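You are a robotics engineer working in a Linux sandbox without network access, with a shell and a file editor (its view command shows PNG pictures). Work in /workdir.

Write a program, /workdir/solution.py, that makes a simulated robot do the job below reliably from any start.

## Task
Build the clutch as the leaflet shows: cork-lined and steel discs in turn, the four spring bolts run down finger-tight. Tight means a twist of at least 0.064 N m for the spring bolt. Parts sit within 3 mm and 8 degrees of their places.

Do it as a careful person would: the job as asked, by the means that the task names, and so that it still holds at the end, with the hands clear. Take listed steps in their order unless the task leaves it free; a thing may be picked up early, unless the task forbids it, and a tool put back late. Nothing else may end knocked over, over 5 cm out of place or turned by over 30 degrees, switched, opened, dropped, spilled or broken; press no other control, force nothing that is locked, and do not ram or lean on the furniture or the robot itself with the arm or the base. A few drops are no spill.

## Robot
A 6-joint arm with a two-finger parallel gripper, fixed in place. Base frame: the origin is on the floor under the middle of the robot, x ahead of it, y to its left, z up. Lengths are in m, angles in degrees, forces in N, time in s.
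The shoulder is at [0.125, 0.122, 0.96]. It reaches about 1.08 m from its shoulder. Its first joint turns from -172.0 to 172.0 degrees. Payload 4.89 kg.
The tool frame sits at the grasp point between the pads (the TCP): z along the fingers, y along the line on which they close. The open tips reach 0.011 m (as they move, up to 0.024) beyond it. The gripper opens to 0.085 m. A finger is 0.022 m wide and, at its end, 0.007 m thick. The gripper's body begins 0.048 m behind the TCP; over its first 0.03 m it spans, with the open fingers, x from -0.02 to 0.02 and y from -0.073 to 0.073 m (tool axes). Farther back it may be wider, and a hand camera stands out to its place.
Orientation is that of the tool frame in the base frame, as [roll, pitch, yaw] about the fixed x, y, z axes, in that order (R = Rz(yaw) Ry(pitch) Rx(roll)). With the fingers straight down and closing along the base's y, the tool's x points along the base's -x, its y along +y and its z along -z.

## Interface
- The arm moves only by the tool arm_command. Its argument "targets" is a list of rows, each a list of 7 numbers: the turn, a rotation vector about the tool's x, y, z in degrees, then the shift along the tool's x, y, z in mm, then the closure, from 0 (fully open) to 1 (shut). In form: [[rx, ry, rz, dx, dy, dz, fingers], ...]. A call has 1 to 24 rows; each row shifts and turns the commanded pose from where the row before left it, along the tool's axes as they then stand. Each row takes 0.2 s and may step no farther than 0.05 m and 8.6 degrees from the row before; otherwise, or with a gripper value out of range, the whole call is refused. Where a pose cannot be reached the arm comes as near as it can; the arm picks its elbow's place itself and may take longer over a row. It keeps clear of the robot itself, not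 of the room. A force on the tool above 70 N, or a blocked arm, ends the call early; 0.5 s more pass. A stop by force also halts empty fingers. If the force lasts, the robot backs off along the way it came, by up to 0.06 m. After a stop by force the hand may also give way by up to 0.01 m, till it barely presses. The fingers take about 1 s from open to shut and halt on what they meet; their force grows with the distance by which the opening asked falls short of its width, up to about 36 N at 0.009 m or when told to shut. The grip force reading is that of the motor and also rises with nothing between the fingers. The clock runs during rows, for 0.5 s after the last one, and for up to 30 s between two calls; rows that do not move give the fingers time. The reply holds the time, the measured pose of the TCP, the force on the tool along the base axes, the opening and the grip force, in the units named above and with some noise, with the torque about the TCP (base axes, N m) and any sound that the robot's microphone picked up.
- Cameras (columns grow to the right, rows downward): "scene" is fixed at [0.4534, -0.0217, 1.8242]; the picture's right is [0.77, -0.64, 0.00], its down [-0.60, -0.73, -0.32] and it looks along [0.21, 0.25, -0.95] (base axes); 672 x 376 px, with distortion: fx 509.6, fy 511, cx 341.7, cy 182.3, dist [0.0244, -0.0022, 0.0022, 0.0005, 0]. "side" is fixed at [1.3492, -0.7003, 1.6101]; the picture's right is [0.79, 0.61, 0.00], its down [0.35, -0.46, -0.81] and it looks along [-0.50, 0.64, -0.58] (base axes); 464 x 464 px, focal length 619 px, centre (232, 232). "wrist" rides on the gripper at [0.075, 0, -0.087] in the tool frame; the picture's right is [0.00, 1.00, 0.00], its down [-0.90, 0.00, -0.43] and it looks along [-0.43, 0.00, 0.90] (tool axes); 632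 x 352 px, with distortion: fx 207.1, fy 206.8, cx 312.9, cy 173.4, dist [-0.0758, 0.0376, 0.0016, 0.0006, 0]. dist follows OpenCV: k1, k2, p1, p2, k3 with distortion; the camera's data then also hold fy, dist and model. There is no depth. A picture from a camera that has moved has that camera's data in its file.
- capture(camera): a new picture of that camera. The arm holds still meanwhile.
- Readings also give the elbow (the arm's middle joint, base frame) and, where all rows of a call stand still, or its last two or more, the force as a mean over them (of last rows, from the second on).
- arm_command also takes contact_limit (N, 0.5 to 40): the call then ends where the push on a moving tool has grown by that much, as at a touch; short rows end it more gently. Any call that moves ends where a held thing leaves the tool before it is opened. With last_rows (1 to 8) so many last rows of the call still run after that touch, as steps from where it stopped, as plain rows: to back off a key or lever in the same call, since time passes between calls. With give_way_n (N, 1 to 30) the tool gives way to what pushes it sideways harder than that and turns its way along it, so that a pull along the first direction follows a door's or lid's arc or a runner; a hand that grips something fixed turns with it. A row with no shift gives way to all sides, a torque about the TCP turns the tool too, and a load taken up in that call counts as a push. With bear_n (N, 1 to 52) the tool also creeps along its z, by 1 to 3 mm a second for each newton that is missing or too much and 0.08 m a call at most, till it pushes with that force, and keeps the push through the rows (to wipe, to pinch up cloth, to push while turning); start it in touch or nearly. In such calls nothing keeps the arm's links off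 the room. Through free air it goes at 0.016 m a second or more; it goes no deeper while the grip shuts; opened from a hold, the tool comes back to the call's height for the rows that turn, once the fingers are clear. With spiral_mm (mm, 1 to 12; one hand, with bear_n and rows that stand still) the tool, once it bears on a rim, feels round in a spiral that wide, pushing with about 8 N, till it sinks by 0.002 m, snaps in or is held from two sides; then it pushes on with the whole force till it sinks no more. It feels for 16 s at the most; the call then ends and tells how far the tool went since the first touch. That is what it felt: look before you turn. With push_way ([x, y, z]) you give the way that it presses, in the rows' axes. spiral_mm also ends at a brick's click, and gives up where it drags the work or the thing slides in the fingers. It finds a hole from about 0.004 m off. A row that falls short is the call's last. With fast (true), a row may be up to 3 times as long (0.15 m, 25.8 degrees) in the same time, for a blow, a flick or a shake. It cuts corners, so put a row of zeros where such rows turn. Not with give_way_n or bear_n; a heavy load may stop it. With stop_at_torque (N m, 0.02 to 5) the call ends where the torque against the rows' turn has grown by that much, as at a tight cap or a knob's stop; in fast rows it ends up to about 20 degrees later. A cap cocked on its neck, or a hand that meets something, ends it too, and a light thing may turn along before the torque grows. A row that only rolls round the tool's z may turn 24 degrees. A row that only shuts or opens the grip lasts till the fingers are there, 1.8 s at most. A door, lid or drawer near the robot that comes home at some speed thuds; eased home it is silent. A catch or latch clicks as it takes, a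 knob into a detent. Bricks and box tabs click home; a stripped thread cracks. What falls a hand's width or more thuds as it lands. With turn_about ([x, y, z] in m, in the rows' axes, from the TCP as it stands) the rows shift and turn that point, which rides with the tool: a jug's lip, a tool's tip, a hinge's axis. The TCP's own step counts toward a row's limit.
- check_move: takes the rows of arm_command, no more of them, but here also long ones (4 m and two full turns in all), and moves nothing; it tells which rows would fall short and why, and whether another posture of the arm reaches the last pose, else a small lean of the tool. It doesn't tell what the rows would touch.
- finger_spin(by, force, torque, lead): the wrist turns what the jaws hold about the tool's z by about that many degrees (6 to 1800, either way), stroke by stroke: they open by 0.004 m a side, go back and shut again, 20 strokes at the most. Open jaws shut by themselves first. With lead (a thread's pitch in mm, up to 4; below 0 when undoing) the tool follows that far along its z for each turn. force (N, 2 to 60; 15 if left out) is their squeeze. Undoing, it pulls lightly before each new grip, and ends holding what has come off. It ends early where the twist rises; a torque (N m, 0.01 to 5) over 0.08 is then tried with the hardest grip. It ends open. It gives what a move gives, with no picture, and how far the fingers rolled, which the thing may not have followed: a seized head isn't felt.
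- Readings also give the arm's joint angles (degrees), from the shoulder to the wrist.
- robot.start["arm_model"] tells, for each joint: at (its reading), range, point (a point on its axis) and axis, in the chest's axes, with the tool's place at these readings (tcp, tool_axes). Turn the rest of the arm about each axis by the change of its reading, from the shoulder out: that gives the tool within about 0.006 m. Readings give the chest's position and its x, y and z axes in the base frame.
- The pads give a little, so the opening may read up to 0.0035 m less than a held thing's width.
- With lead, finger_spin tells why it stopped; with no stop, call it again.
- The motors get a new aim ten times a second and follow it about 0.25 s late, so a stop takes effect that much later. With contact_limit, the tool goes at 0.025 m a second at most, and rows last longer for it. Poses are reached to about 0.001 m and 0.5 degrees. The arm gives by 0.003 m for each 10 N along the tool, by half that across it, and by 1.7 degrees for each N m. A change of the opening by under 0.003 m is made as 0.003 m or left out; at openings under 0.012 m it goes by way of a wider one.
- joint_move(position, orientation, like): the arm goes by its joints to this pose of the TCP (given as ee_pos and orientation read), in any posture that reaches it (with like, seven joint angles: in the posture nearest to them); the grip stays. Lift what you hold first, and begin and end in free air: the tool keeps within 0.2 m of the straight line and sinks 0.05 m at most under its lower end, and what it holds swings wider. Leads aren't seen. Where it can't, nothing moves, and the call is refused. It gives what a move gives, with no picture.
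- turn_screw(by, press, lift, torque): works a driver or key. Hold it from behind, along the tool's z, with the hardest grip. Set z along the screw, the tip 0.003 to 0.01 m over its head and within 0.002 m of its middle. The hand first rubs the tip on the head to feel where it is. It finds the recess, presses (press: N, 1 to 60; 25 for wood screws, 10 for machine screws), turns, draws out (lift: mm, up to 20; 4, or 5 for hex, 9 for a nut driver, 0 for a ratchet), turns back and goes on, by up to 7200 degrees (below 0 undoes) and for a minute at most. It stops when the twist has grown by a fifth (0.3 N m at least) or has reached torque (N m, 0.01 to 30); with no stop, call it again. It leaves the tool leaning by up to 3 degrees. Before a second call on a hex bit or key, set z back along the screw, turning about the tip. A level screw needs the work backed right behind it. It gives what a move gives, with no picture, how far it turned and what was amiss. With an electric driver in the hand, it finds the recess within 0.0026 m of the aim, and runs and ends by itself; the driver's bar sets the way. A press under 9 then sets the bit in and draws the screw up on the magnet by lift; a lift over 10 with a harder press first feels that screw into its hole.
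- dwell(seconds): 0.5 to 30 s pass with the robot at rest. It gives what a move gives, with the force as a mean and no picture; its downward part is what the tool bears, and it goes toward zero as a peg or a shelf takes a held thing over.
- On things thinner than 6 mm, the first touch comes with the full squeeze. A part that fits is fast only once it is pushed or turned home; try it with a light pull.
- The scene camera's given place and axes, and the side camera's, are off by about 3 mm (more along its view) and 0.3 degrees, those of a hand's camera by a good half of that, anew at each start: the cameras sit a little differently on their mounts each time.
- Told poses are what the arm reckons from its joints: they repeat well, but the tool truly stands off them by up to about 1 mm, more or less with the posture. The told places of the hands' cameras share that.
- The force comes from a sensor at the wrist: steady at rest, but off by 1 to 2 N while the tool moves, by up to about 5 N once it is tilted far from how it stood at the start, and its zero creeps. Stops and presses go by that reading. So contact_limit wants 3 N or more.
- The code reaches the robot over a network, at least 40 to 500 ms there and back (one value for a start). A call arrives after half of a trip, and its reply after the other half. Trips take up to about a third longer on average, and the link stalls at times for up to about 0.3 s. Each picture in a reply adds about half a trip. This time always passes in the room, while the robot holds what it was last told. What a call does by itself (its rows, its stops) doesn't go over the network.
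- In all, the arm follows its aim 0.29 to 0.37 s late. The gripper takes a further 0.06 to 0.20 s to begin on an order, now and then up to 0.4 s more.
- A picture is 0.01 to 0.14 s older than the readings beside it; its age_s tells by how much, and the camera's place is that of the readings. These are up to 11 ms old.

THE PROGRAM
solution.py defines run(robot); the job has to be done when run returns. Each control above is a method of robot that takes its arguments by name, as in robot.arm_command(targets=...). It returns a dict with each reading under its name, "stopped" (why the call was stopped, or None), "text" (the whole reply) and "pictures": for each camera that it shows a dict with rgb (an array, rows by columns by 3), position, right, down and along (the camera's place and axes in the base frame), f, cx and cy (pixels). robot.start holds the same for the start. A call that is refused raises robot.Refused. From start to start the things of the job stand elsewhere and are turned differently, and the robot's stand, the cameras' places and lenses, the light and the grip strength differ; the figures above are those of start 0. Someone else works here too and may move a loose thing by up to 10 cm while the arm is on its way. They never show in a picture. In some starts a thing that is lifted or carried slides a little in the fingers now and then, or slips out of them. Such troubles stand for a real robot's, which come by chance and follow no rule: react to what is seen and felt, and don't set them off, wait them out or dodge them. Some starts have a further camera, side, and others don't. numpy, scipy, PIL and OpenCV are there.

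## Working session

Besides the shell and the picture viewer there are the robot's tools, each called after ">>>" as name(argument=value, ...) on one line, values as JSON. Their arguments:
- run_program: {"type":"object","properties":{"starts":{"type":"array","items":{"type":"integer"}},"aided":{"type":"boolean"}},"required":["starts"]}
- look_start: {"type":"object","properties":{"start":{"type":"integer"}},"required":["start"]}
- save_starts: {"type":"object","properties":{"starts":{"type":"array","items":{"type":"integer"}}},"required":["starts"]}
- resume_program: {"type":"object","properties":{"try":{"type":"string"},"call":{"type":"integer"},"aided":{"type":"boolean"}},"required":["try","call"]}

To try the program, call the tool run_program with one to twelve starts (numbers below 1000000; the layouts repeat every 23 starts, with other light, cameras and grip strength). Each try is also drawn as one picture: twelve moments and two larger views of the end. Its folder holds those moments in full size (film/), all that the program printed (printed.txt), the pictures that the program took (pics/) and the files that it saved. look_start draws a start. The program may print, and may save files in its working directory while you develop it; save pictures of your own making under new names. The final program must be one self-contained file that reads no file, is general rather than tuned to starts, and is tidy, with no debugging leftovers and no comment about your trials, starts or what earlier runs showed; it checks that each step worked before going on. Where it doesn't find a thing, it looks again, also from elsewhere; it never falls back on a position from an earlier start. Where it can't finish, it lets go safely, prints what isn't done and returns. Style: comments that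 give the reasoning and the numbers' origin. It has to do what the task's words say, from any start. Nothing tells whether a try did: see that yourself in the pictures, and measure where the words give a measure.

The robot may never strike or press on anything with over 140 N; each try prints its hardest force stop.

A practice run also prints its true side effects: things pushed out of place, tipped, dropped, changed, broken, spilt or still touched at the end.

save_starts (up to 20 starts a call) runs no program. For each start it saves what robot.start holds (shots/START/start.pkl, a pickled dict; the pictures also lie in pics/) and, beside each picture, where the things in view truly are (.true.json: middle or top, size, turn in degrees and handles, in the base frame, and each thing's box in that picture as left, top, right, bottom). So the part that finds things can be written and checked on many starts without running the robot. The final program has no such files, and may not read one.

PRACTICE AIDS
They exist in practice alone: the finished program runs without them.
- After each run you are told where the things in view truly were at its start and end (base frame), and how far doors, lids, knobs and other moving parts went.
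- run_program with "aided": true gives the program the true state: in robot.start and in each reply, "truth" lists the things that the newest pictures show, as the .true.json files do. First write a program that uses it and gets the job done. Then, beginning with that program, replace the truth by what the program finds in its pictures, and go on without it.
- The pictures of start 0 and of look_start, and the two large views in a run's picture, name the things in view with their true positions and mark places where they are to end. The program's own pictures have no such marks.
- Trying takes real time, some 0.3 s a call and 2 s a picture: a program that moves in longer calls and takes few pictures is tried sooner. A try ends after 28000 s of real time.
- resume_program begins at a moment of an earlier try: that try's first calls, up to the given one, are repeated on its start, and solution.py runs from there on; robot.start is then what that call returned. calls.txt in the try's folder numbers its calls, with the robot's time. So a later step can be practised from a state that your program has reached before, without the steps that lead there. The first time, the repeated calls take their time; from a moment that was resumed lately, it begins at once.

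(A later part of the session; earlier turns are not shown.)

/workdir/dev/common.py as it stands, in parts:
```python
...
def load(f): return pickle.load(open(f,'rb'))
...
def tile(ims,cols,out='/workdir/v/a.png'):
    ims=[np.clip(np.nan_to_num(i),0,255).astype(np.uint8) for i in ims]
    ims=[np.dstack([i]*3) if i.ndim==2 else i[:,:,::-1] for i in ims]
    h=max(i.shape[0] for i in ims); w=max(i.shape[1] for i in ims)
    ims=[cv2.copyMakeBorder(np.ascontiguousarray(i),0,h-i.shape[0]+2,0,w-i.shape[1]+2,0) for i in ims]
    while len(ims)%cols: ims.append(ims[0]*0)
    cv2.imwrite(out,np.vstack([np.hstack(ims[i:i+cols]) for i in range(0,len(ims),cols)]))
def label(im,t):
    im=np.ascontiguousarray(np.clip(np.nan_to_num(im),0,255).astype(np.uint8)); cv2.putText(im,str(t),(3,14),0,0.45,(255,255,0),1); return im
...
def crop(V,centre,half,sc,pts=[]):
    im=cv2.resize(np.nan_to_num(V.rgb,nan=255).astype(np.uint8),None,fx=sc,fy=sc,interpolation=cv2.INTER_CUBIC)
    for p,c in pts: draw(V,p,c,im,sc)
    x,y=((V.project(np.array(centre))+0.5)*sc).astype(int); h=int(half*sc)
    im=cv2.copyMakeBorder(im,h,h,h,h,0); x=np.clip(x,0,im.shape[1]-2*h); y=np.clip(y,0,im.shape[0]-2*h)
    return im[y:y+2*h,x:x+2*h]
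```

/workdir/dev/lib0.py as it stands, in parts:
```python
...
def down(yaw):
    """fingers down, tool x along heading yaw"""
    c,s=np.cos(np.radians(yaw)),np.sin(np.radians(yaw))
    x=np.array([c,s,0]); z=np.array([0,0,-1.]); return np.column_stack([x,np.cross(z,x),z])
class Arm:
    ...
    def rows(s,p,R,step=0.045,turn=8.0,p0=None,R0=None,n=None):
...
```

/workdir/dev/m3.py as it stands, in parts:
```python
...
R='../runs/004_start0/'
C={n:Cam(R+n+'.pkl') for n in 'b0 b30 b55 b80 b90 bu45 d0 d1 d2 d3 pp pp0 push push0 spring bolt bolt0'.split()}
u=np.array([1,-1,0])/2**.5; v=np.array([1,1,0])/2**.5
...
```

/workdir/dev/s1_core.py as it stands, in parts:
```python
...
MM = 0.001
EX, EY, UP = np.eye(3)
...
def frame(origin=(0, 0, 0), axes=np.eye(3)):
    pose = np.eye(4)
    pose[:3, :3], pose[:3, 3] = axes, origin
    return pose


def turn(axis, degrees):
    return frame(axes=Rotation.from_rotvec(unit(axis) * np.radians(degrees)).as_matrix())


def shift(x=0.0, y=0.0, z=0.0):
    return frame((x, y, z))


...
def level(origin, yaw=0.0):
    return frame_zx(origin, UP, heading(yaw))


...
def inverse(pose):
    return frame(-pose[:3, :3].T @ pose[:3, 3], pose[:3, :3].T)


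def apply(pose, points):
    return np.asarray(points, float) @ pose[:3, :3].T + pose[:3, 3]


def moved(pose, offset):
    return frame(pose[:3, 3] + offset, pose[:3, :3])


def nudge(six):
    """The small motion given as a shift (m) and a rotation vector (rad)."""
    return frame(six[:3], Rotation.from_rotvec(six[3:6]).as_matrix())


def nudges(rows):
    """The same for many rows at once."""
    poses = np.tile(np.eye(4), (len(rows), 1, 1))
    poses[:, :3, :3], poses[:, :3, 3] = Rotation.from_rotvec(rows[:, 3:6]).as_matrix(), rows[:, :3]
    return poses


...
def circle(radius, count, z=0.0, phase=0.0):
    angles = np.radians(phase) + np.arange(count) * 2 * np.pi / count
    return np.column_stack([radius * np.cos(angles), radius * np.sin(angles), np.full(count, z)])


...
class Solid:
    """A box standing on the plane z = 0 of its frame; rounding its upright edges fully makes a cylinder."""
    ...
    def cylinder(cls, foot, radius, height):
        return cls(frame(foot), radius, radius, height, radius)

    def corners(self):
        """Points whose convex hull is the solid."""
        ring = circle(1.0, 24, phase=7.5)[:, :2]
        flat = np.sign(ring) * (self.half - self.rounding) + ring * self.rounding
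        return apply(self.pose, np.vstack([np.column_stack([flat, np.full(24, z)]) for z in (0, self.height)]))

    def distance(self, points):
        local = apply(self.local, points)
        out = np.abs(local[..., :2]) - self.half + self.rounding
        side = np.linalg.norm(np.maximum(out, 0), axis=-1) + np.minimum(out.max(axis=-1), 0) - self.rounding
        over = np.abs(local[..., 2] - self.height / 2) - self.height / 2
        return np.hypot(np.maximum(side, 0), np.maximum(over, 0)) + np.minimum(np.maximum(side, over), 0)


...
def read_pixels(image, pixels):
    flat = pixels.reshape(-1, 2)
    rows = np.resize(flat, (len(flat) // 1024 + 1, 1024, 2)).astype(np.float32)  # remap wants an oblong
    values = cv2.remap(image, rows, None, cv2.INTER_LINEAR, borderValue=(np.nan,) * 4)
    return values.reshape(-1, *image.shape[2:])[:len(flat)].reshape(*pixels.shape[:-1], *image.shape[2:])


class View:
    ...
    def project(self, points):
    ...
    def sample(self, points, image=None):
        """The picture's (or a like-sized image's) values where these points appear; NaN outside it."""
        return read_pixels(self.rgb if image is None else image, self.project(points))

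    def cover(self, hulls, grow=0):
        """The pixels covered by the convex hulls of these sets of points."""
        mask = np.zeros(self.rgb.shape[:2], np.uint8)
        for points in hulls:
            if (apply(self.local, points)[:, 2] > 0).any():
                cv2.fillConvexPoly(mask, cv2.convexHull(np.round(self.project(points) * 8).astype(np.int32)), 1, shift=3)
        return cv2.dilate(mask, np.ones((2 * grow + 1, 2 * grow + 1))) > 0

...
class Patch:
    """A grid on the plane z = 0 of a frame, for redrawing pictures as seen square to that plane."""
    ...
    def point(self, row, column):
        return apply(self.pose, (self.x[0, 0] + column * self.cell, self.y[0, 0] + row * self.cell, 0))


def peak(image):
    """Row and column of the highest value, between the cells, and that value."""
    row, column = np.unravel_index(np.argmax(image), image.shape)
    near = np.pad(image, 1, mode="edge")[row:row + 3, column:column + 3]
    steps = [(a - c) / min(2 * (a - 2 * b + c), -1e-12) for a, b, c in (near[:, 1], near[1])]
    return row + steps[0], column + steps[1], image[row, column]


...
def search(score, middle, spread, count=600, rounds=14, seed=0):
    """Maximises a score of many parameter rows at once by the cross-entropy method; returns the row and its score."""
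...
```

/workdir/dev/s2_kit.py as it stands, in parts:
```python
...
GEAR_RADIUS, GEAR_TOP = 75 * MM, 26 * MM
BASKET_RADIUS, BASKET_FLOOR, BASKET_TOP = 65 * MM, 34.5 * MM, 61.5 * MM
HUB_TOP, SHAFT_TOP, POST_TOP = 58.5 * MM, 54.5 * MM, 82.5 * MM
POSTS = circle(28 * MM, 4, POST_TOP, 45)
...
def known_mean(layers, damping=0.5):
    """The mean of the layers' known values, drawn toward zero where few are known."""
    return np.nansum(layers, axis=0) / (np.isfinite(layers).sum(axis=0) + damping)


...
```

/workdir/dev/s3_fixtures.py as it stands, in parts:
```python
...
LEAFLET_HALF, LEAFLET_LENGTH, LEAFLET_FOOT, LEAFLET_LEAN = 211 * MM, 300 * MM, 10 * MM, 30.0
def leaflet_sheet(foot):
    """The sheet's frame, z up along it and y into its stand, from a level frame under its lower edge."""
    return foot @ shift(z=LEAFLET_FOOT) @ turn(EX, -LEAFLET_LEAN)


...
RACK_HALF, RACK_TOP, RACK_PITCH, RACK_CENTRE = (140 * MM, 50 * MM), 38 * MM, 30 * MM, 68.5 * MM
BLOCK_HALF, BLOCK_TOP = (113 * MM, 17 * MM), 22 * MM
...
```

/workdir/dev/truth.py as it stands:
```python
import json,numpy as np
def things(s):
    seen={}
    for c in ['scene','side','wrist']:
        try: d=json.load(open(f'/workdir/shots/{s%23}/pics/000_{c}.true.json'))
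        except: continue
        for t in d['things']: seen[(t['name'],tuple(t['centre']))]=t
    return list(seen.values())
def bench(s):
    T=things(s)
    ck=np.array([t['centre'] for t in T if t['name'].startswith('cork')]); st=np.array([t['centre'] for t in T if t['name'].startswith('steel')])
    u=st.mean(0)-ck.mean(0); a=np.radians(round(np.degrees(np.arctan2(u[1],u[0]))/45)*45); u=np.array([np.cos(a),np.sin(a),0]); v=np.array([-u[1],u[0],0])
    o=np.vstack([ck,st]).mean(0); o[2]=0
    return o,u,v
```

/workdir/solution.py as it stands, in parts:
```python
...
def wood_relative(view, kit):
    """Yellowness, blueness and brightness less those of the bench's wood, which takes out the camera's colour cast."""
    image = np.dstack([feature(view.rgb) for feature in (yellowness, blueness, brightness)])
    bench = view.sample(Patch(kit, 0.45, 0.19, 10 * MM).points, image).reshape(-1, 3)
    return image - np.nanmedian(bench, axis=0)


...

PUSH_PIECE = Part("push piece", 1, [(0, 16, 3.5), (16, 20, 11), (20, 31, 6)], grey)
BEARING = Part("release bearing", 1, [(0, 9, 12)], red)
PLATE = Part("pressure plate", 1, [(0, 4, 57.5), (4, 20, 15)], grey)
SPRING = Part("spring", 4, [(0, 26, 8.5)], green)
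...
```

View /workdir/v/a.png

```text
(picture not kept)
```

```bash
cd /workdir/dev; cat > s5_parts.py <<'E'


# ---------------------------------------------------------------- seeing the small parts

def wood_relative(view, kit):
    """Yellowness, blueness and brightness less those of the bench's wood, which takes out the camera's colour cast."""
    image = np.dstack([feature(view.rgb) for feature in (yellowness, blueness, brightness)])
    bench = view.sample(Patch(kit, 0.45, 0.19, 10 * MM).points, image).reshape(-1, 3)
    return image - np.nanmedian(bench, axis=0)


def ramp(values, low, high):
    return np.clip((values - low) / (high - low), 0, 1)


def green(yellow, blue, light):
    return ramp(yellow, 0.25, 0.8)


def gold(yellow, blue, light):
    return ramp(yellow, 0.05, 0.3) * ramp(blue, 0.3, 0.1) * ramp(yellow, 1.0, 0.7)


def red(yellow, blue, light):
    return ramp(yellow, -0.08, -0.3)


def grey(yellow, blue, light):
    return ramp(blue, 0.06, 0.25) * ramp(blue, 0.9, 0.6) * ramp(np.abs(yellow + 0.04), 0.2, 0.1)


def wooden(yellow, blue, light):
    return ramp(np.abs(blue), 0.25, 0.1) * ramp(np.abs(yellow), 0.25, 0.1)


def edge_strength(view, image, points, tangents):
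    """How clearly the image changes across the curves through these points: about 0 by chance, 0.7 at most."""
    pixels = view.project(points)
    along = view.project(points + tangents * MM) - pixels
    step = along[..., ::-1] * (1, -1) / (np.linalg.norm(along, axis=-1, keepdims=True) + 1e-9)
    contrast = np.linalg.norm(read_pixels(image, pixels - step) - read_pixels(image, pixels + step), axis=-1)
    return np.nan_to_num(contrast / (contrast + 0.2) - 0.3)


class Part:
    """A turned part. `steps` are (from, to, radius) along its z, which points up once it is fitted; `marks` are
    further circles (x, y, z, radius) that show on it. All in mm."""

    def __init__(self, name, count, colour, steps, marks=(), coloured=None, period=None):
        self.name, self.count, self.colour, self.period = name, count, colour, period
        self.steps = np.array(steps) * MM
        self.radius, self.length = self.steps[:, 2].max(), self.steps[:, 1].max()
        rims = [(0, 0, z, r) for low, high, r in steps for z in (low, high)
                if not any(a <= z <= b and wider > r for a, b, wider in steps)]
        rings = [(np.array([x, y, z]) * MM, r * MM, circle(1, int(6 + 1.2 * min(r, 25)))) for x, y, z, r in [*rims, *marks]]
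        self.rims = np.vstack([middle + r * around for middle, r, around in rings])
        self.rim_tangents = np.cross(UP, np.vstack([around for _, _, around in rings]))
        self.stations = np.array([(z, r) for low, high, r in self.steps for z in np.arange(low + 1.5 * MM, high, 2 * MM)])
        self.surface = np.vstack([circle(r, 24, z) for low, high, r in self.steps for z in np.linspace(low, high, 4)])
        self.inside = np.vstack([circle(r * MM, 8, z * MM) for z, r in coloured] if coloured else
                                [circle(0.7 * r, 6, z, 7e3 * z) for z, r in self.stations])

    def rests(self):
        """Its frames on a level support: standing, then lying on each side of its convex outline, then upside down."""
        outline = np.array([(z, r) for low, high, r in self.steps for z in (low, high)])
        tilts = np.radians(np.arange(0, 180.1, 0.1))
        touching = np.argmin(np.outer(np.cos(tilts), outline[:, 0]) - np.outer(np.sin(tilts), outline[:, 1]), axis=1)
        sides = [k for k in np.flatnonzero(np.diff(touching)) if 10 < k < 1790
                 and np.linalg.norm(outline[touching[k]] - outline[touching[k + 1]]) > 5 * MM]
        poses = [turn(EY, tilt) @ shift(z=-self.length / 2) for tilt in (0, *np.degrees(tilts[sides]), 180)]
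        return [moved(pose, -apply(pose, self.surface)[:, 2].min() * UP) for pose in poses]

    def hidden(self, points, eye):
        """Which points the part itself hides from the eye; both are given in the part's frame."""
        ray, hidden = eye - points, False
        nearest = -(points[..., :2] * ray[..., :2]).sum(-1) / ((ray[..., :2] ** 2).sum(-1) + 1e-12)
        for low, high, radius in self.steps + np.array([0.2, -0.2, -0.3]) * MM:
            ends = np.array([(z - points[..., 2]) / (ray[..., 2] + 1e-12) for z in (low, high)])
            at = np.clip(nearest, np.maximum(ends.min(axis=0), 0), ends.max(axis=0))
            hidden |= (ends.max(axis=0) > 0) & (np.linalg.norm((points + at[..., None] * ray)[..., :2], axis=-1) < radius)
        return hidden

    def images(self, view, kit):
        relative = wood_relative(view, kit)
        return relative * np.float32([0.7, 0.7, 1]), self.colour(*np.moveaxis(relative, -1, 0))

    def evidence(self, poses, views, images):
        """For each pose, the edges found along its visible outlines, and its colour found inside them."""
        axes, origins, total = poses[:, :3, :3].transpose(0, 2, 1), poses[:, None, :3, 3], 0
        for view, (edges, colour) in zip(views, images):
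            eye = (view.position - origins) @ poses[:, :3, :3]
            side = np.cross(UP, eye) / np.linalg.norm(np.cross(UP, eye), axis=-1, keepdims=True)
            flanks = [self.stations[:, :1] * UP + way * self.stations[:, 1:] * side for way in (-1, 1)]
            points = np.concatenate([np.broadcast_to(self.rims, (len(poses), *self.rims.shape)), *flanks], axis=1)
            tangents = np.vstack([self.rim_tangents, np.tile(UP, (2 * len(self.stations), 1))])
            shown = ~self.hidden(points, eye)
            strength = edge_strength(view, edges, origins + points @ axes, tangents @ axes)
            total = total + (strength * shown).sum(axis=1) / shown.sum(axis=1)
            total = total + 0.3 * np.nan_to_num(view.sample(origins + self.inside @ axes, colour)).mean(axis=1)
        return total / len(views)

    def fit(self, views, images, stand, rest, reach, yaw_spread=120.0, **effort):
        """The best pose of the part resting that way within about `reach` of the level frame `stand`."""
        def poses(rows):
            return stand @ nudges(np.column_stack([rows[:, :2], np.zeros((len(rows), 3)), rows[:, 2]])) @ rest

        if self.period is None and abs(rest[2, 2]) > 0.99:
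            yaw_spread = 0
        spread = np.array([reach / 2, reach / 2, np.radians(yaw_spread)])
        row, value = search(lambda rows: self.evidence(poses(rows), views, images), np.zeros(3), spread, **effort)
        return poses(row[None])[0], value


PUSH_PIECE = Part("push piece", 1, grey, [(0, 16, 3.5), (16, 20, 11), (20, 31, 6)])
BEARING = Part("release bearing", 1, red, [(0, 9, 12)], [(0, 0, z, r) for z in (0, 9) for r in (6, 7.6, 10.4)], [(9, 9)])
PLATE = Part("pressure plate", 1, grey, [(0, 4, 57.5), (4, 20, 15)], [(x, y, 4, 5.75) for x, y, _ in POSTS / MM],
             [(4, 20), (4, 40), (4, 52)], period=90)
SPRING = Part("spring", 4, green, [(0, 26, 8.5)], [(0, 0, z, 6.3) for z in (0, 26)])
BOLT = Part("spring bolt", 4, gold, [(0, 16, 3), (16, 18, 9), (18, 27, 6)])


def spots(views, images, patch, radius, count, allowed):
    """The `count` best allowed places of the patch at which the images show a spot of about that radius."""
    layers, ring = [], np.round(circle((radius + 10 * MM) / patch.cell, 16)[:, :2]).astype(int)
    for view, image in zip(views, images):
        flat = view.sample(patch.points, image)
        known, total = (cv2.GaussianBlur(layer, (0, 0), 0.45 * radius / patch.cell)
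                        for layer in (np.isfinite(flat).astype(np.float32), np.nan_to_num(flat)))
        near = cv2.GaussianBlur(np.nan_to_num(flat), (0, 0), 1.5)
        around = np.sort([np.roll(near, step, axis=(0, 1)) for step in ring], axis=0)[-5]
        layers.append(np.where(known > 0.6, total / (known + 1e-6) - around, np.nan))
    score, found = np.where(allowed, known_mean(layers, 1.0), -1), []
    for _ in range(count):
        row, column, value = peak(score)
        found.append((value, patch.point(row, column)))
        score[np.linalg.norm(patch.points - found[-1][1], axis=-1) < radius + 8 * MM] = -1
    return found


def bench_top(views, kit):
    """The stretch of wood round the kit, as a flat solid."""
    patch = Patch(kit, 0.7, 0.5, 4 * MM)
    wood = known_mean([view.sample(patch.points, wooden(*np.moveaxis(wood_relative(view, kit), -1, 0))) for view in views])
    ends = []
    for along, share in ((patch.x[0], wood[np.abs(patch.y[:, 0]) < 0.17].mean(axis=0)),
                         (patch.y[:, 0], wood[:, np.abs(patch.x[0]) < 0.45].mean(axis=1))):
        runs = ndimage.label(share > 0.2)[0]
        ends.append(along[runs == runs[len(runs) // 2]][[0, -1]])
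    return Solid(kit @ shift(*np.mean(ends, axis=1), -1), *np.diff(ends)[:, 0] / 2, 2)
E
cat > t_parts.py <<'E'
from common import *
import warnings; warnings.simplefilter('ignore')
names={'push piece':PUSH_PIECE,'release bearing':BEARING,'pressure plate':PLATE,'clutch spring':SPRING,'bolt':BOLT}
for P in names.values(): print(P.name,[(round(np.degrees(np.arccos(r[2,2]))),round(apply(r,(0,0,P.length/2))[2]*1000,1)) for r in P.rests()])
for d in sorted(glob.glob('/workdir/runs/014_*')):
    Vs=[view(f) for f in sorted(glob.glob(d+'/*parts.pkl'))]; kit=Vs[-1].kit; s=int(d.split('start')[1]); fx=load(sorted(glob.glob(d+'/*.pkl'))[-1])['fix']
    T=things(s); B=bench_top(Vs,kit); print(s,(apply(inverse(kit),B.corners())[:,:2].min(0)*1000).round(),(apply(inverse(kit),B.corners())[:,:2].max(0)*1000).round())
    foot=kit[:3,3]
    S=[Solid.cylinder(foot, GEAR_RADIUS, GEAR_TOP),Solid.cylinder(foot, BASKET_RADIUS, BASKET_TOP), Solid.cylinder(foot, 33 * MM, POST_TOP),Solid(leaflet_sheet(fx['leaflet'])@shift(y=.002), LEAFLET_HALF, 0.002, LEAFLET_LENGTH),Solid(fx['rack'], .125, .064, .132), Solid(fx['rack'], *RACK_HALF, RACK_TOP),Solid(fx['block'], *BLOCK_HALF, BLOCK_TOP)]
    S+=[Solid.cylinder(apply(kit,(x*.078,y*.068,0)),.0075,.013) for x in (-1,1) for y in (-1,1)]
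    for V in Vs: V.rgb[V.cover([q.corners() for q in S],1)]=np.nan
    for nm,P in names.items():
        I=[P.images(V,kit) for V in Vs]
        h={BOLT:8,PLATE:5,BEARING:8,SPRING:13,PUSH_PIECE:16}[P]*MM
        pa=Patch(kit@shift(z=h),.55,.28,2*MM)
        F=spots(Vs,[i[1] for i in I],pa,P.radius,P.count+3,B.distance(pa.points)<-.005)
        tr=[np.array(t['centre']) for t in T if t['name']==nm]
        o=[]
        for v,p in F:
            e=min([np.linalg.norm((p-t)[:2]) for t in tr],default=1); q=apply(inverse(kit),p)*1000
            o.append(f'{v:.2f}*{e*1000:.0f}' if e<.015 else f'{v:.2f}({q[0]:.0f},{q[1]:.0f})')
        print('  ',nm[:9],' '.join(o))
E
python3 t_parts.py
```

```text
push piece [(0, np.float64(15.5)), (65, np.float64(9.8)), (114, np.float64(11.9)), (180, np.float64(15.5))]
release bearing [(0, np.float64(4.5)), (90, np.float64(12.0)), (180, np.float64(4.5))]
pressure plate [(0, np.float64(10.0)), (159, np.float64(14.7)), (180, np.float64(10.0))]
spring [(0, np.float64(13.0)), (90, np.float64(8.5)), (180, np.float64(13.0))]
spring bolt [(0, np.float64(13.5)), (69, np.float64(7.6)), (108, np.float64(10.0)), (180, np.float64(13.5))]
1 [-700. -228.] [468. 500.]
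   push piec 0.62*1 0.45(64,166) 0.43(-219,215) 0.42(137,153)
   release b 0.44*4 0.08(161,93) 0.04(-77,-81) 0.04(159,67)
   pressure  0.76*1 0.47(187,-221) 0.45(-367,-221) 0.45(-17,-221)
   clutch sp 0.55*4 0.51*5 0.49*4 0.43*4 0.23*13 0.23*14 0.22*14
   bolt 0.64(128,3) 0.58(273,-81) 0.57(316,-118) 0.54(298,218) 0.29(283,229) 0.27(113,15) 0.15(289,-71)
11 [-700. -192.] [468. 500.]
   push piec 0.56*5 0.44(95,177) 0.36(-82,7) 0.36(-117,208)
   release b 0.40*5 0.11(427,-53) 0.06(-93,69) 0.04(-87,7)
   pressure  0.73*1 0.32(-504,-184) 0.28(9,-185) 0.25(288,-185)
   clutch sp 0.71*1 0.68*1 0.66*3 0.57*2 0.34(439,146) 0.22(407,127) 0.16(265,-39)
   bolt 0.67(282,99) 0.64(414,93) 0.57(160,-132) 0.54(443,-102) 0.21(431,99) 0.18(153,-115) 0.16(418,127)
14 [-700. -196.] [468. 324.]
   push piec 0.61*1 0.53(-290,262) 0.48(-282,281) 0.46(-291,241)
   release b 0.42*5 0.09(161,25) 0.04(-89,5) 0.03(-93,-69)
   pressure  0.77*1 0.30(-499,-185) 0.27(70,-189) 0.26(-17,-189)
   clutch sp 0.64*3 0.58*4 0.47*3 0.45*3 0.38*14 0.32(413,39) 0.20*14
   bolt 0.59(303,-171) 0.56(398,-138) 0.42(144,-82) 0.41(292,-32) 0.23(279,-17) 0.19(155,-67) 0.17(285,-175)
18 [-700. -196.] [468. 500.]
   push piec 0.66*0 0.51(-262,264) 0.48(-64,186) 0.45(-149,168)
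   release b 0.31*4 0.09(-87,3) 0.08(-27,75) 0.07(-93,70)
   pressure  0.77*1 0.33(-133,195) 0.31(-253,281) 0.31(-495,-187)
   clutch sp 0.62*4 0.59*5 0.57*3 0.48*5 0.27(91,-139) 0.27*13 0.24*13
   bolt 0.47(177,-136) 0.43(317,-70) 0.41(356,125) 0.37(300,264) 0.34(361,143) 0.22(293,247) 0.17(255,134)
21 [-700. -192.] [468. 500.]
   push piec 0.63*3 0.48(68,154) 0.47(-264,279) 0.45(-87,185)
   release b 0.44*4 0.09(209,71) 0.06(-92,-71) 0.05(-89,74)
   pressure  0.74*1 0.30(47,-185) 0.28(-495,-185) 0.25(-247,-185)
   clutch sp 0.61*6 0.57*1 0.51*6 0.48*3 0.41*13 0.30*13 0.27(439,127)
   bolt 0.59(164,35) 0.57(149,-28) 0.56(186,-21) 0.30(236,-77) 0.24(147,27) 0.24(235,-59) 0.19(133,-19)
22 [-700. -196.] [468. 500.]
   push piec 0.61*1 0.50(-131,275) 0.47(-47,161) 0.43(65,173)
   release b 0.34*6 0.09(401,10) 0.06(77,-82) 0.06(-5,-83)
   pressure  0.72*1 0.49(-171,239) 0.33(-501,-189) 0.28(43,-189)
   clutch sp 0.53*4 0.52*2 0.47*3 0.44*4 0.28(435,101) 0.18(-41,-137) 0.18(403,84)
   bolt 0.55(145,-163) 0.47(369,30) 0.37(255,-169) 0.35(64,-63) 0.24(161,-153) 0.24(271,-159) 0.14(414,81)
5 [-700. -216.] [468. 488.]
   push piec 0.66*1 0.49(-207,226) 0.48(57,156) 0.46(-41,159)
   release b 0.39*6 0.12*15 0.06(-87,4) 0.05(86,-80)
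   pressure  0.73*1 0.44(71,-209) 0.44(-10,-209) 0.43(-113,-209)
   clutch sp 0.62*1 0.49*5 0.45*4 0.38*5 0.29*13 0.28*13 0.25*14
   bolt 0.52(428,-91) 0.42(64,65) 0.39(262,189) 0.25(431,-109) 0.23(84,-9) 0.20(45,68) 0.16(249,203)
9 [-700. -192.] [468. 280.]
   push piec 0.52(-277,227) 0.51*2 0.44(-255,273) 0.43(-165,173)
   release b 0.34*4 0.12(199,-49) 0.08(-27,75) 0.06(-5,80)
   pressure  0.73*1 0.36(-551,-57) 0.28(-504,-182) 0.28(-265,273)
   clutch sp 0.68*2 0.63*1 0.61*5 0.55*4 0.32*14 0.24(69,169) 0.21*14
   bolt 0.67(327,90) 0.55(443,-10) 0.53(442,-112) 0.46(285,192) 0.20(273,207) 0.19(309,90) 0.18(427,-19)
```

```bash
cd /workdir/dev; cat > t_fit.py <<'E'
from common import *
import warnings; warnings.simplefilter('ignore')
cases={'bolt':(BOLT,[(1,0),(1,1),(11,0),(11,2),(11,3),(14,0),(14,1),(14,2),(14,3),(21,0),(21,1),(21,2),(21,3),(22,0),(22,1),(1,2),(22,2)]),
'piece':(PUSH_PIECE,[(1,0),(5,0),(21,0),(22,0)]),'bearing':(BEARING,[(1,0),(5,0),(14,0),(21,0),(11,0)]),'plate':(PLATE,[(5,0),(9,0),(11,0),(14,0),(18,0),(22,0)]),'spring':(SPRING,[(1,0),(11,0),(14,0),(21,0),(21,1)])}
ims=[]; fits={}
for tag in sys.argv[1:]:
    P,cs=cases[tag]; fits[tag]=[]
    for s,k in cs:
        fs=sorted(glob.glob(f'/workdir/runs/014_start{s}/*{tag}{k}.pkl')); Vs=[view(f) for f in fs]; kit=Vs[0].kit; p=Vs[0].p['extra']
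        I=[P.images(V,kit) for V in Vs]; t=time.time()
        R=[P.fit(Vs,I,level((p[0],p[1],kit[2,3])),r,.012,count=150,rounds=12) for r in P.rests()]
        pose,v=max(R,key=lambda r:r[1]); c=apply(pose,(0,0,P.length/2))
        tr=[np.array(t['centre']) for V in Vs for t in V.p['truth'] if tag in t['name']]
        e=min(tr,key=lambda t:np.linalg.norm(t-c))-c if tr else np.zeros(3)
        print(tag,s,k,np.round([r[1] for r in R],2),(e*1000).round(1),round(time.time()-t,1))
        fits[tag].append((fs,pose))
        h=26 if P is not PLATE else 80
        ims+=[crop(V,c,h,2.4*26/h,[(apply(pose,P.rims[~P.hidden(P.rims,apply(inverse(pose),V.position))]),(255,0,0))]) for V in Vs]+[np.zeros((9,9,3))]*(3-len(Vs))
    pickle.dump(fits[tag],open(f'/workdir/v/fits_{tag}.pkl','wb'))
tile(ims,12)
E
python3 t_fit.py bolt piece bearing plate spring
```

```text
bolt 1 0 [0.3  0.34 0.46 0.33] [0. 0. 0.] 1.0
bolt 1 1 [0.36 0.43 0.47 0.38] [0. 0. 0.] 1.0
bolt 11 0 [0.24 0.28 0.43 0.28] [0. 0. 0.] 1.0
bolt 11 2 [0.24 0.3  0.43 0.28] [0. 0. 0.] 1.0
bolt 11 3 [0.24 0.33 0.44 0.31] [0. 0. 0.] 1.0
bolt 14 0 [0.25 0.34 0.42 0.33] [0. 0. 0.] 0.9
bolt 14 1 [0.21 0.25 0.35 0.24] [0. 0. 0.] 0.9
bolt 14 2 [0.17 0.23 0.41 0.22] [0. 0. 0.] 0.9
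bolt 14 3 [0.23 0.32 0.46 0.28] [0. 0. 0.] 0.9
bolt 21 0 [0.26 0.3  0.43 0.3 ] [0. 0. 0.] 0.9
bolt 21 1 [0.26 0.33 0.43 0.33] [0. 0. 0.] 0.9
bolt 21 2 [0.32 0.35 0.44 0.36] [0. 0. 0.] 0.9
bolt 21 3 [0.3  0.38 0.47 0.32] [0. 0. 0.] 0.9
bolt 22 0 [0.28 0.28 0.43 0.28] [0. 0. 0.] 0.9
bolt 22 1 [0.18 0.23 0.43 0.2 ] [0. 0. 0.] 0.9
bolt 1 2 [0.31 0.31 0.42 0.32] [0. 0. 0.] 0.9
bolt 22 2 [0.36 0.39 0.32 0.33] [0. 0. 0.] 0.9
piece 1 0 [0.49 0.29 0.31 0.38] [ 0.5 -1.4 -0.3] 1.1
piece 5 0 [0.53 0.27 0.29 0.36] [-1.   0.5 -1. ] 1.1
piece 21 0 [0.54 0.3  0.34 0.37] [ 0.1 -0.1 -0.6] 1.1
piece 22 0 [0.49 0.28 0.3  0.28] [ 0.3  0.9 -1.1] 0.6
bearing 1 0 [0.62 0.45 0.47] [ 0.3 -1.  -0.3] 0.9
bearing 5 0 [0.67 0.45 0.51] [-0.7 -0.5 -1. ] 0.9
bearing 14 0 [0.63 0.44 0.47] [-0.5  0.8 -1.4] 0.8
bearing 21 0 [0.66 0.45 0.51] [ 0.3 -0.1 -0.6] 0.8
bearing 11 0 [0.66 0.45 0.52] [-0.4 -0.  -0.3] 0.8
plate 5 0 [0.15 0.11 0.1 ] [ 26.6 -27.   -0.5] 1.2
plate 9 0 [-0.11 -0.12 -0.13] [154.1  52.8  -0.5] 1.1
plate 11 0 [0.55 0.26 0.2 ] [-0.9 -0.3  0.2] 1.1
plate 14 0 [0.41 0.17 0.1 ] [-0.6  0.3 -0.9] 0.7
plate 18 0 [0.45 0.19 0.14] [ 0.8 -0.3  0.2] 1.2
plate 22 0 [0.54 0.25 0.19] [ 0.1  0.4 -0.6] 1.1
spring 1 0 [0.55 0.3  0.55] [-0.  -0.8  0.2] 0.6
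spring 11 0 [0.62 0.34 0.62] [-0.4 -0.3  0.2] 0.6
spring 14 0 [0.57 0.3  0.58] [-0.1  0.7 -0.9] 0.6
spring 21 0 [0.57 0.29 0.57] [ 0.1 -0.4 -0.1] 0.6
spring 21 1 [0.56 0.29 0.57] [ 0.1 -0.7 -0.1] 0.6
```

View /workdir/v/a.png

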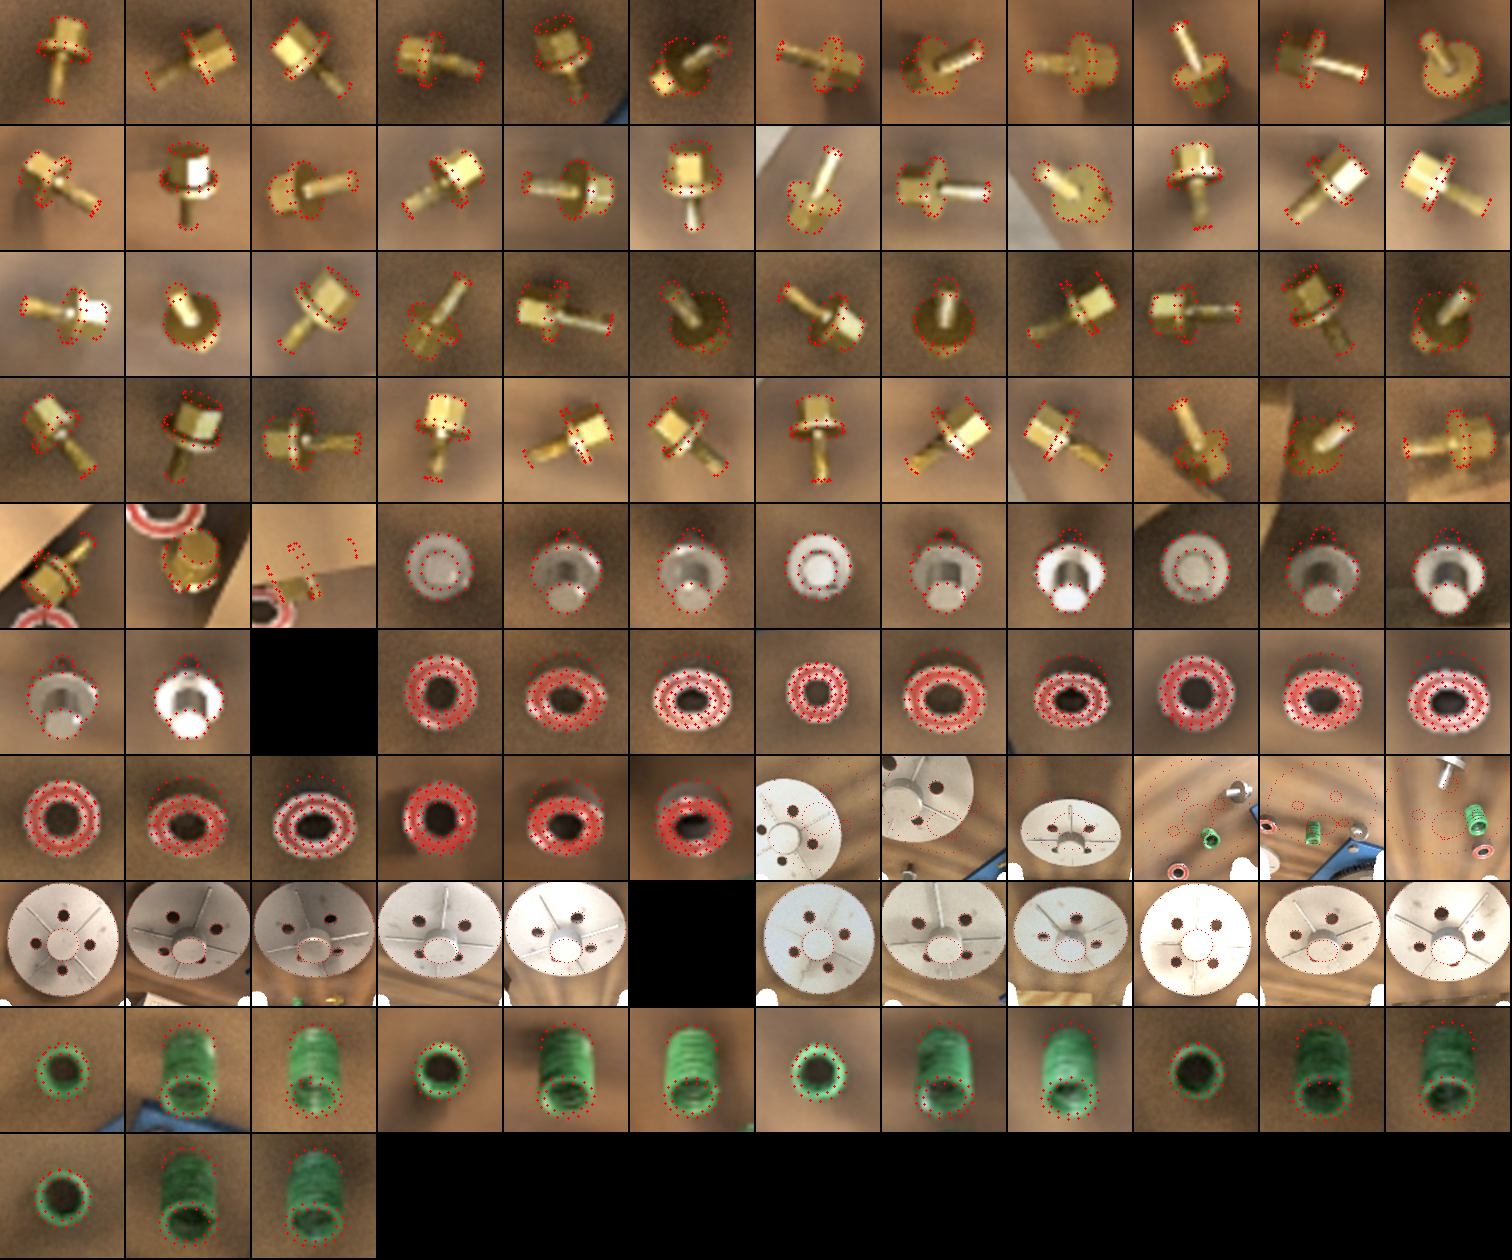

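```bash
cd /workdir/dev; cat > t_dims.py <<'E'
from common import *
import warnings; warnings.simplefilter('ignore')
def tune(tag,make,x0,use):
    F=load(f'/workdir/v/fits_{tag}.pkl'); F=[F[i] for i in use]; P=make(x0); D=[]
    for fs,pose in F:
        Vs=[view(f) for f in fs]; D.append([Vs,[P.images(V,Vs[0].kit) for V in Vs],pose])
    x=np.array(x0,float)
    for it in range(4):
        P=make(x)
        for d in D:
            r,v=search(lambda rows:P.evidence(d[2]@nudges(rows),d[0],d[1]),np.zeros(6),np.array([.0005,.0005,.0005,.03,.03,.01]),count=60,rounds=6); d[2]=d[2]@nudge(r)
        for k in range(len(x)):
            def sc(dx):
                y=x.copy(); y[k]+=dx; Q=make(y)
                return np.mean([Q.evidence(np.array([d[2]@shift(z=z*MM) for z in (-.5,-.25,0,.25,.5)]),d[0],d[1]).max() for d in D])
            ds=np.arange(-.75,.8,.25); x[k]+=ds[np.argmax([sc(d) for d in ds])]
        print(tag,x)
    print('tilt',[round(np.degrees(np.arccos(d[2][2,2]))) for d in D],'z',[round((d[2][2,3]-d[0][0].kit[2,3])*1000,1) for d in D])
tune('bolt',lambda x:Part('',1,gold,[(0,x[0],x[1]),(x[0],x[0]+x[2],x[3]),(x[0]+x[2],x[4],x[5])]),[16,3,2,9,27,6],range(2,15))
tune('piece',lambda x:Part('',1,grey,[(0,x[0],x[1]),(x[0],x[2],x[3]),(x[2],x[4],x[5])]),[16,3.5,20,11,31,6],range(4))
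tune('plate',lambda x:Part('',1,grey,[(0,x[0],x[1]),(x[0],x[2],x[3])],[(a,b,x[0],x[4]) for a,b,_ in POSTS/MM],[(4,20),(4,40),(4,52)],90),[4,57.5,20,15,5.75],[2,4,5])
tune('spring',lambda x:Part('',1,green,[(0,x[0],x[1])],[(0,0,x[0],x[2])]),[26,8.5,6.3],range(5))
E
python3 t_dims.py
```

```text
bolt [15.5   2.25  2.25  9.   26.75  6.  ]
bolt [15.5   2.25  2.25  9.   26.75  6.  ]
bolt [15.5   2.25  2.25  9.   26.75  6.  ]
bolt [15.5   2.25  2.25  9.   26.75  6.  ]
tilt [109, 105, 105, 109, 106, 110, 104, 107, 106, 106, 105, 105, 107] z [np.float64(15.6), np.float64(14.3), np.float64(14.1), np.float64(15.4), np.float64(14.7), np.float64(15.1), np.float64(13.7), np.float64(13.6), np.float64(14.2), np.float64(14.7), np.float64(14.3), np.float64(14.5), np.float64(14.5)]
piece [16.75  3.25 19.25 11.   30.25  5.75]
piece [17.5   3.25 19.25 11.   30.25  5.75]
piece [17.5   3.25 19.25 11.   30.25  5.75]
piece [17.5   3.25 19.25 11.   30.25  5.75]
tilt [1, 3, 2, 1] z [np.float64(0.2), np.float64(1.1), np.float64(1.0), np.float64(1.3)]
plate [ 4.75 57.75 19.75 14.75  5.25]
plate [ 4.75 57.75 19.75 14.75  5.25]
plate [ 4.75 57.75 19.75 14.75  5.25]
plate [ 4.75 57.75 19.75 14.75  5.25]
tilt [1, 1, 0] z [np.float64(0.9), np.float64(0.7), np.float64(0.9)]
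spring [25.25  8.25  5.8 ]
spring [24.5   8.25  5.8 ]
spring [24.    8.25  5.8 ]
spring [23.5   8.25  5.8 ]
tilt [1, 1, 178, 1, 178] z [np.float64(1.3), np.float64(1.2), np.float64(26.2), np.float64(1.6), np.float64(26.2)]
```

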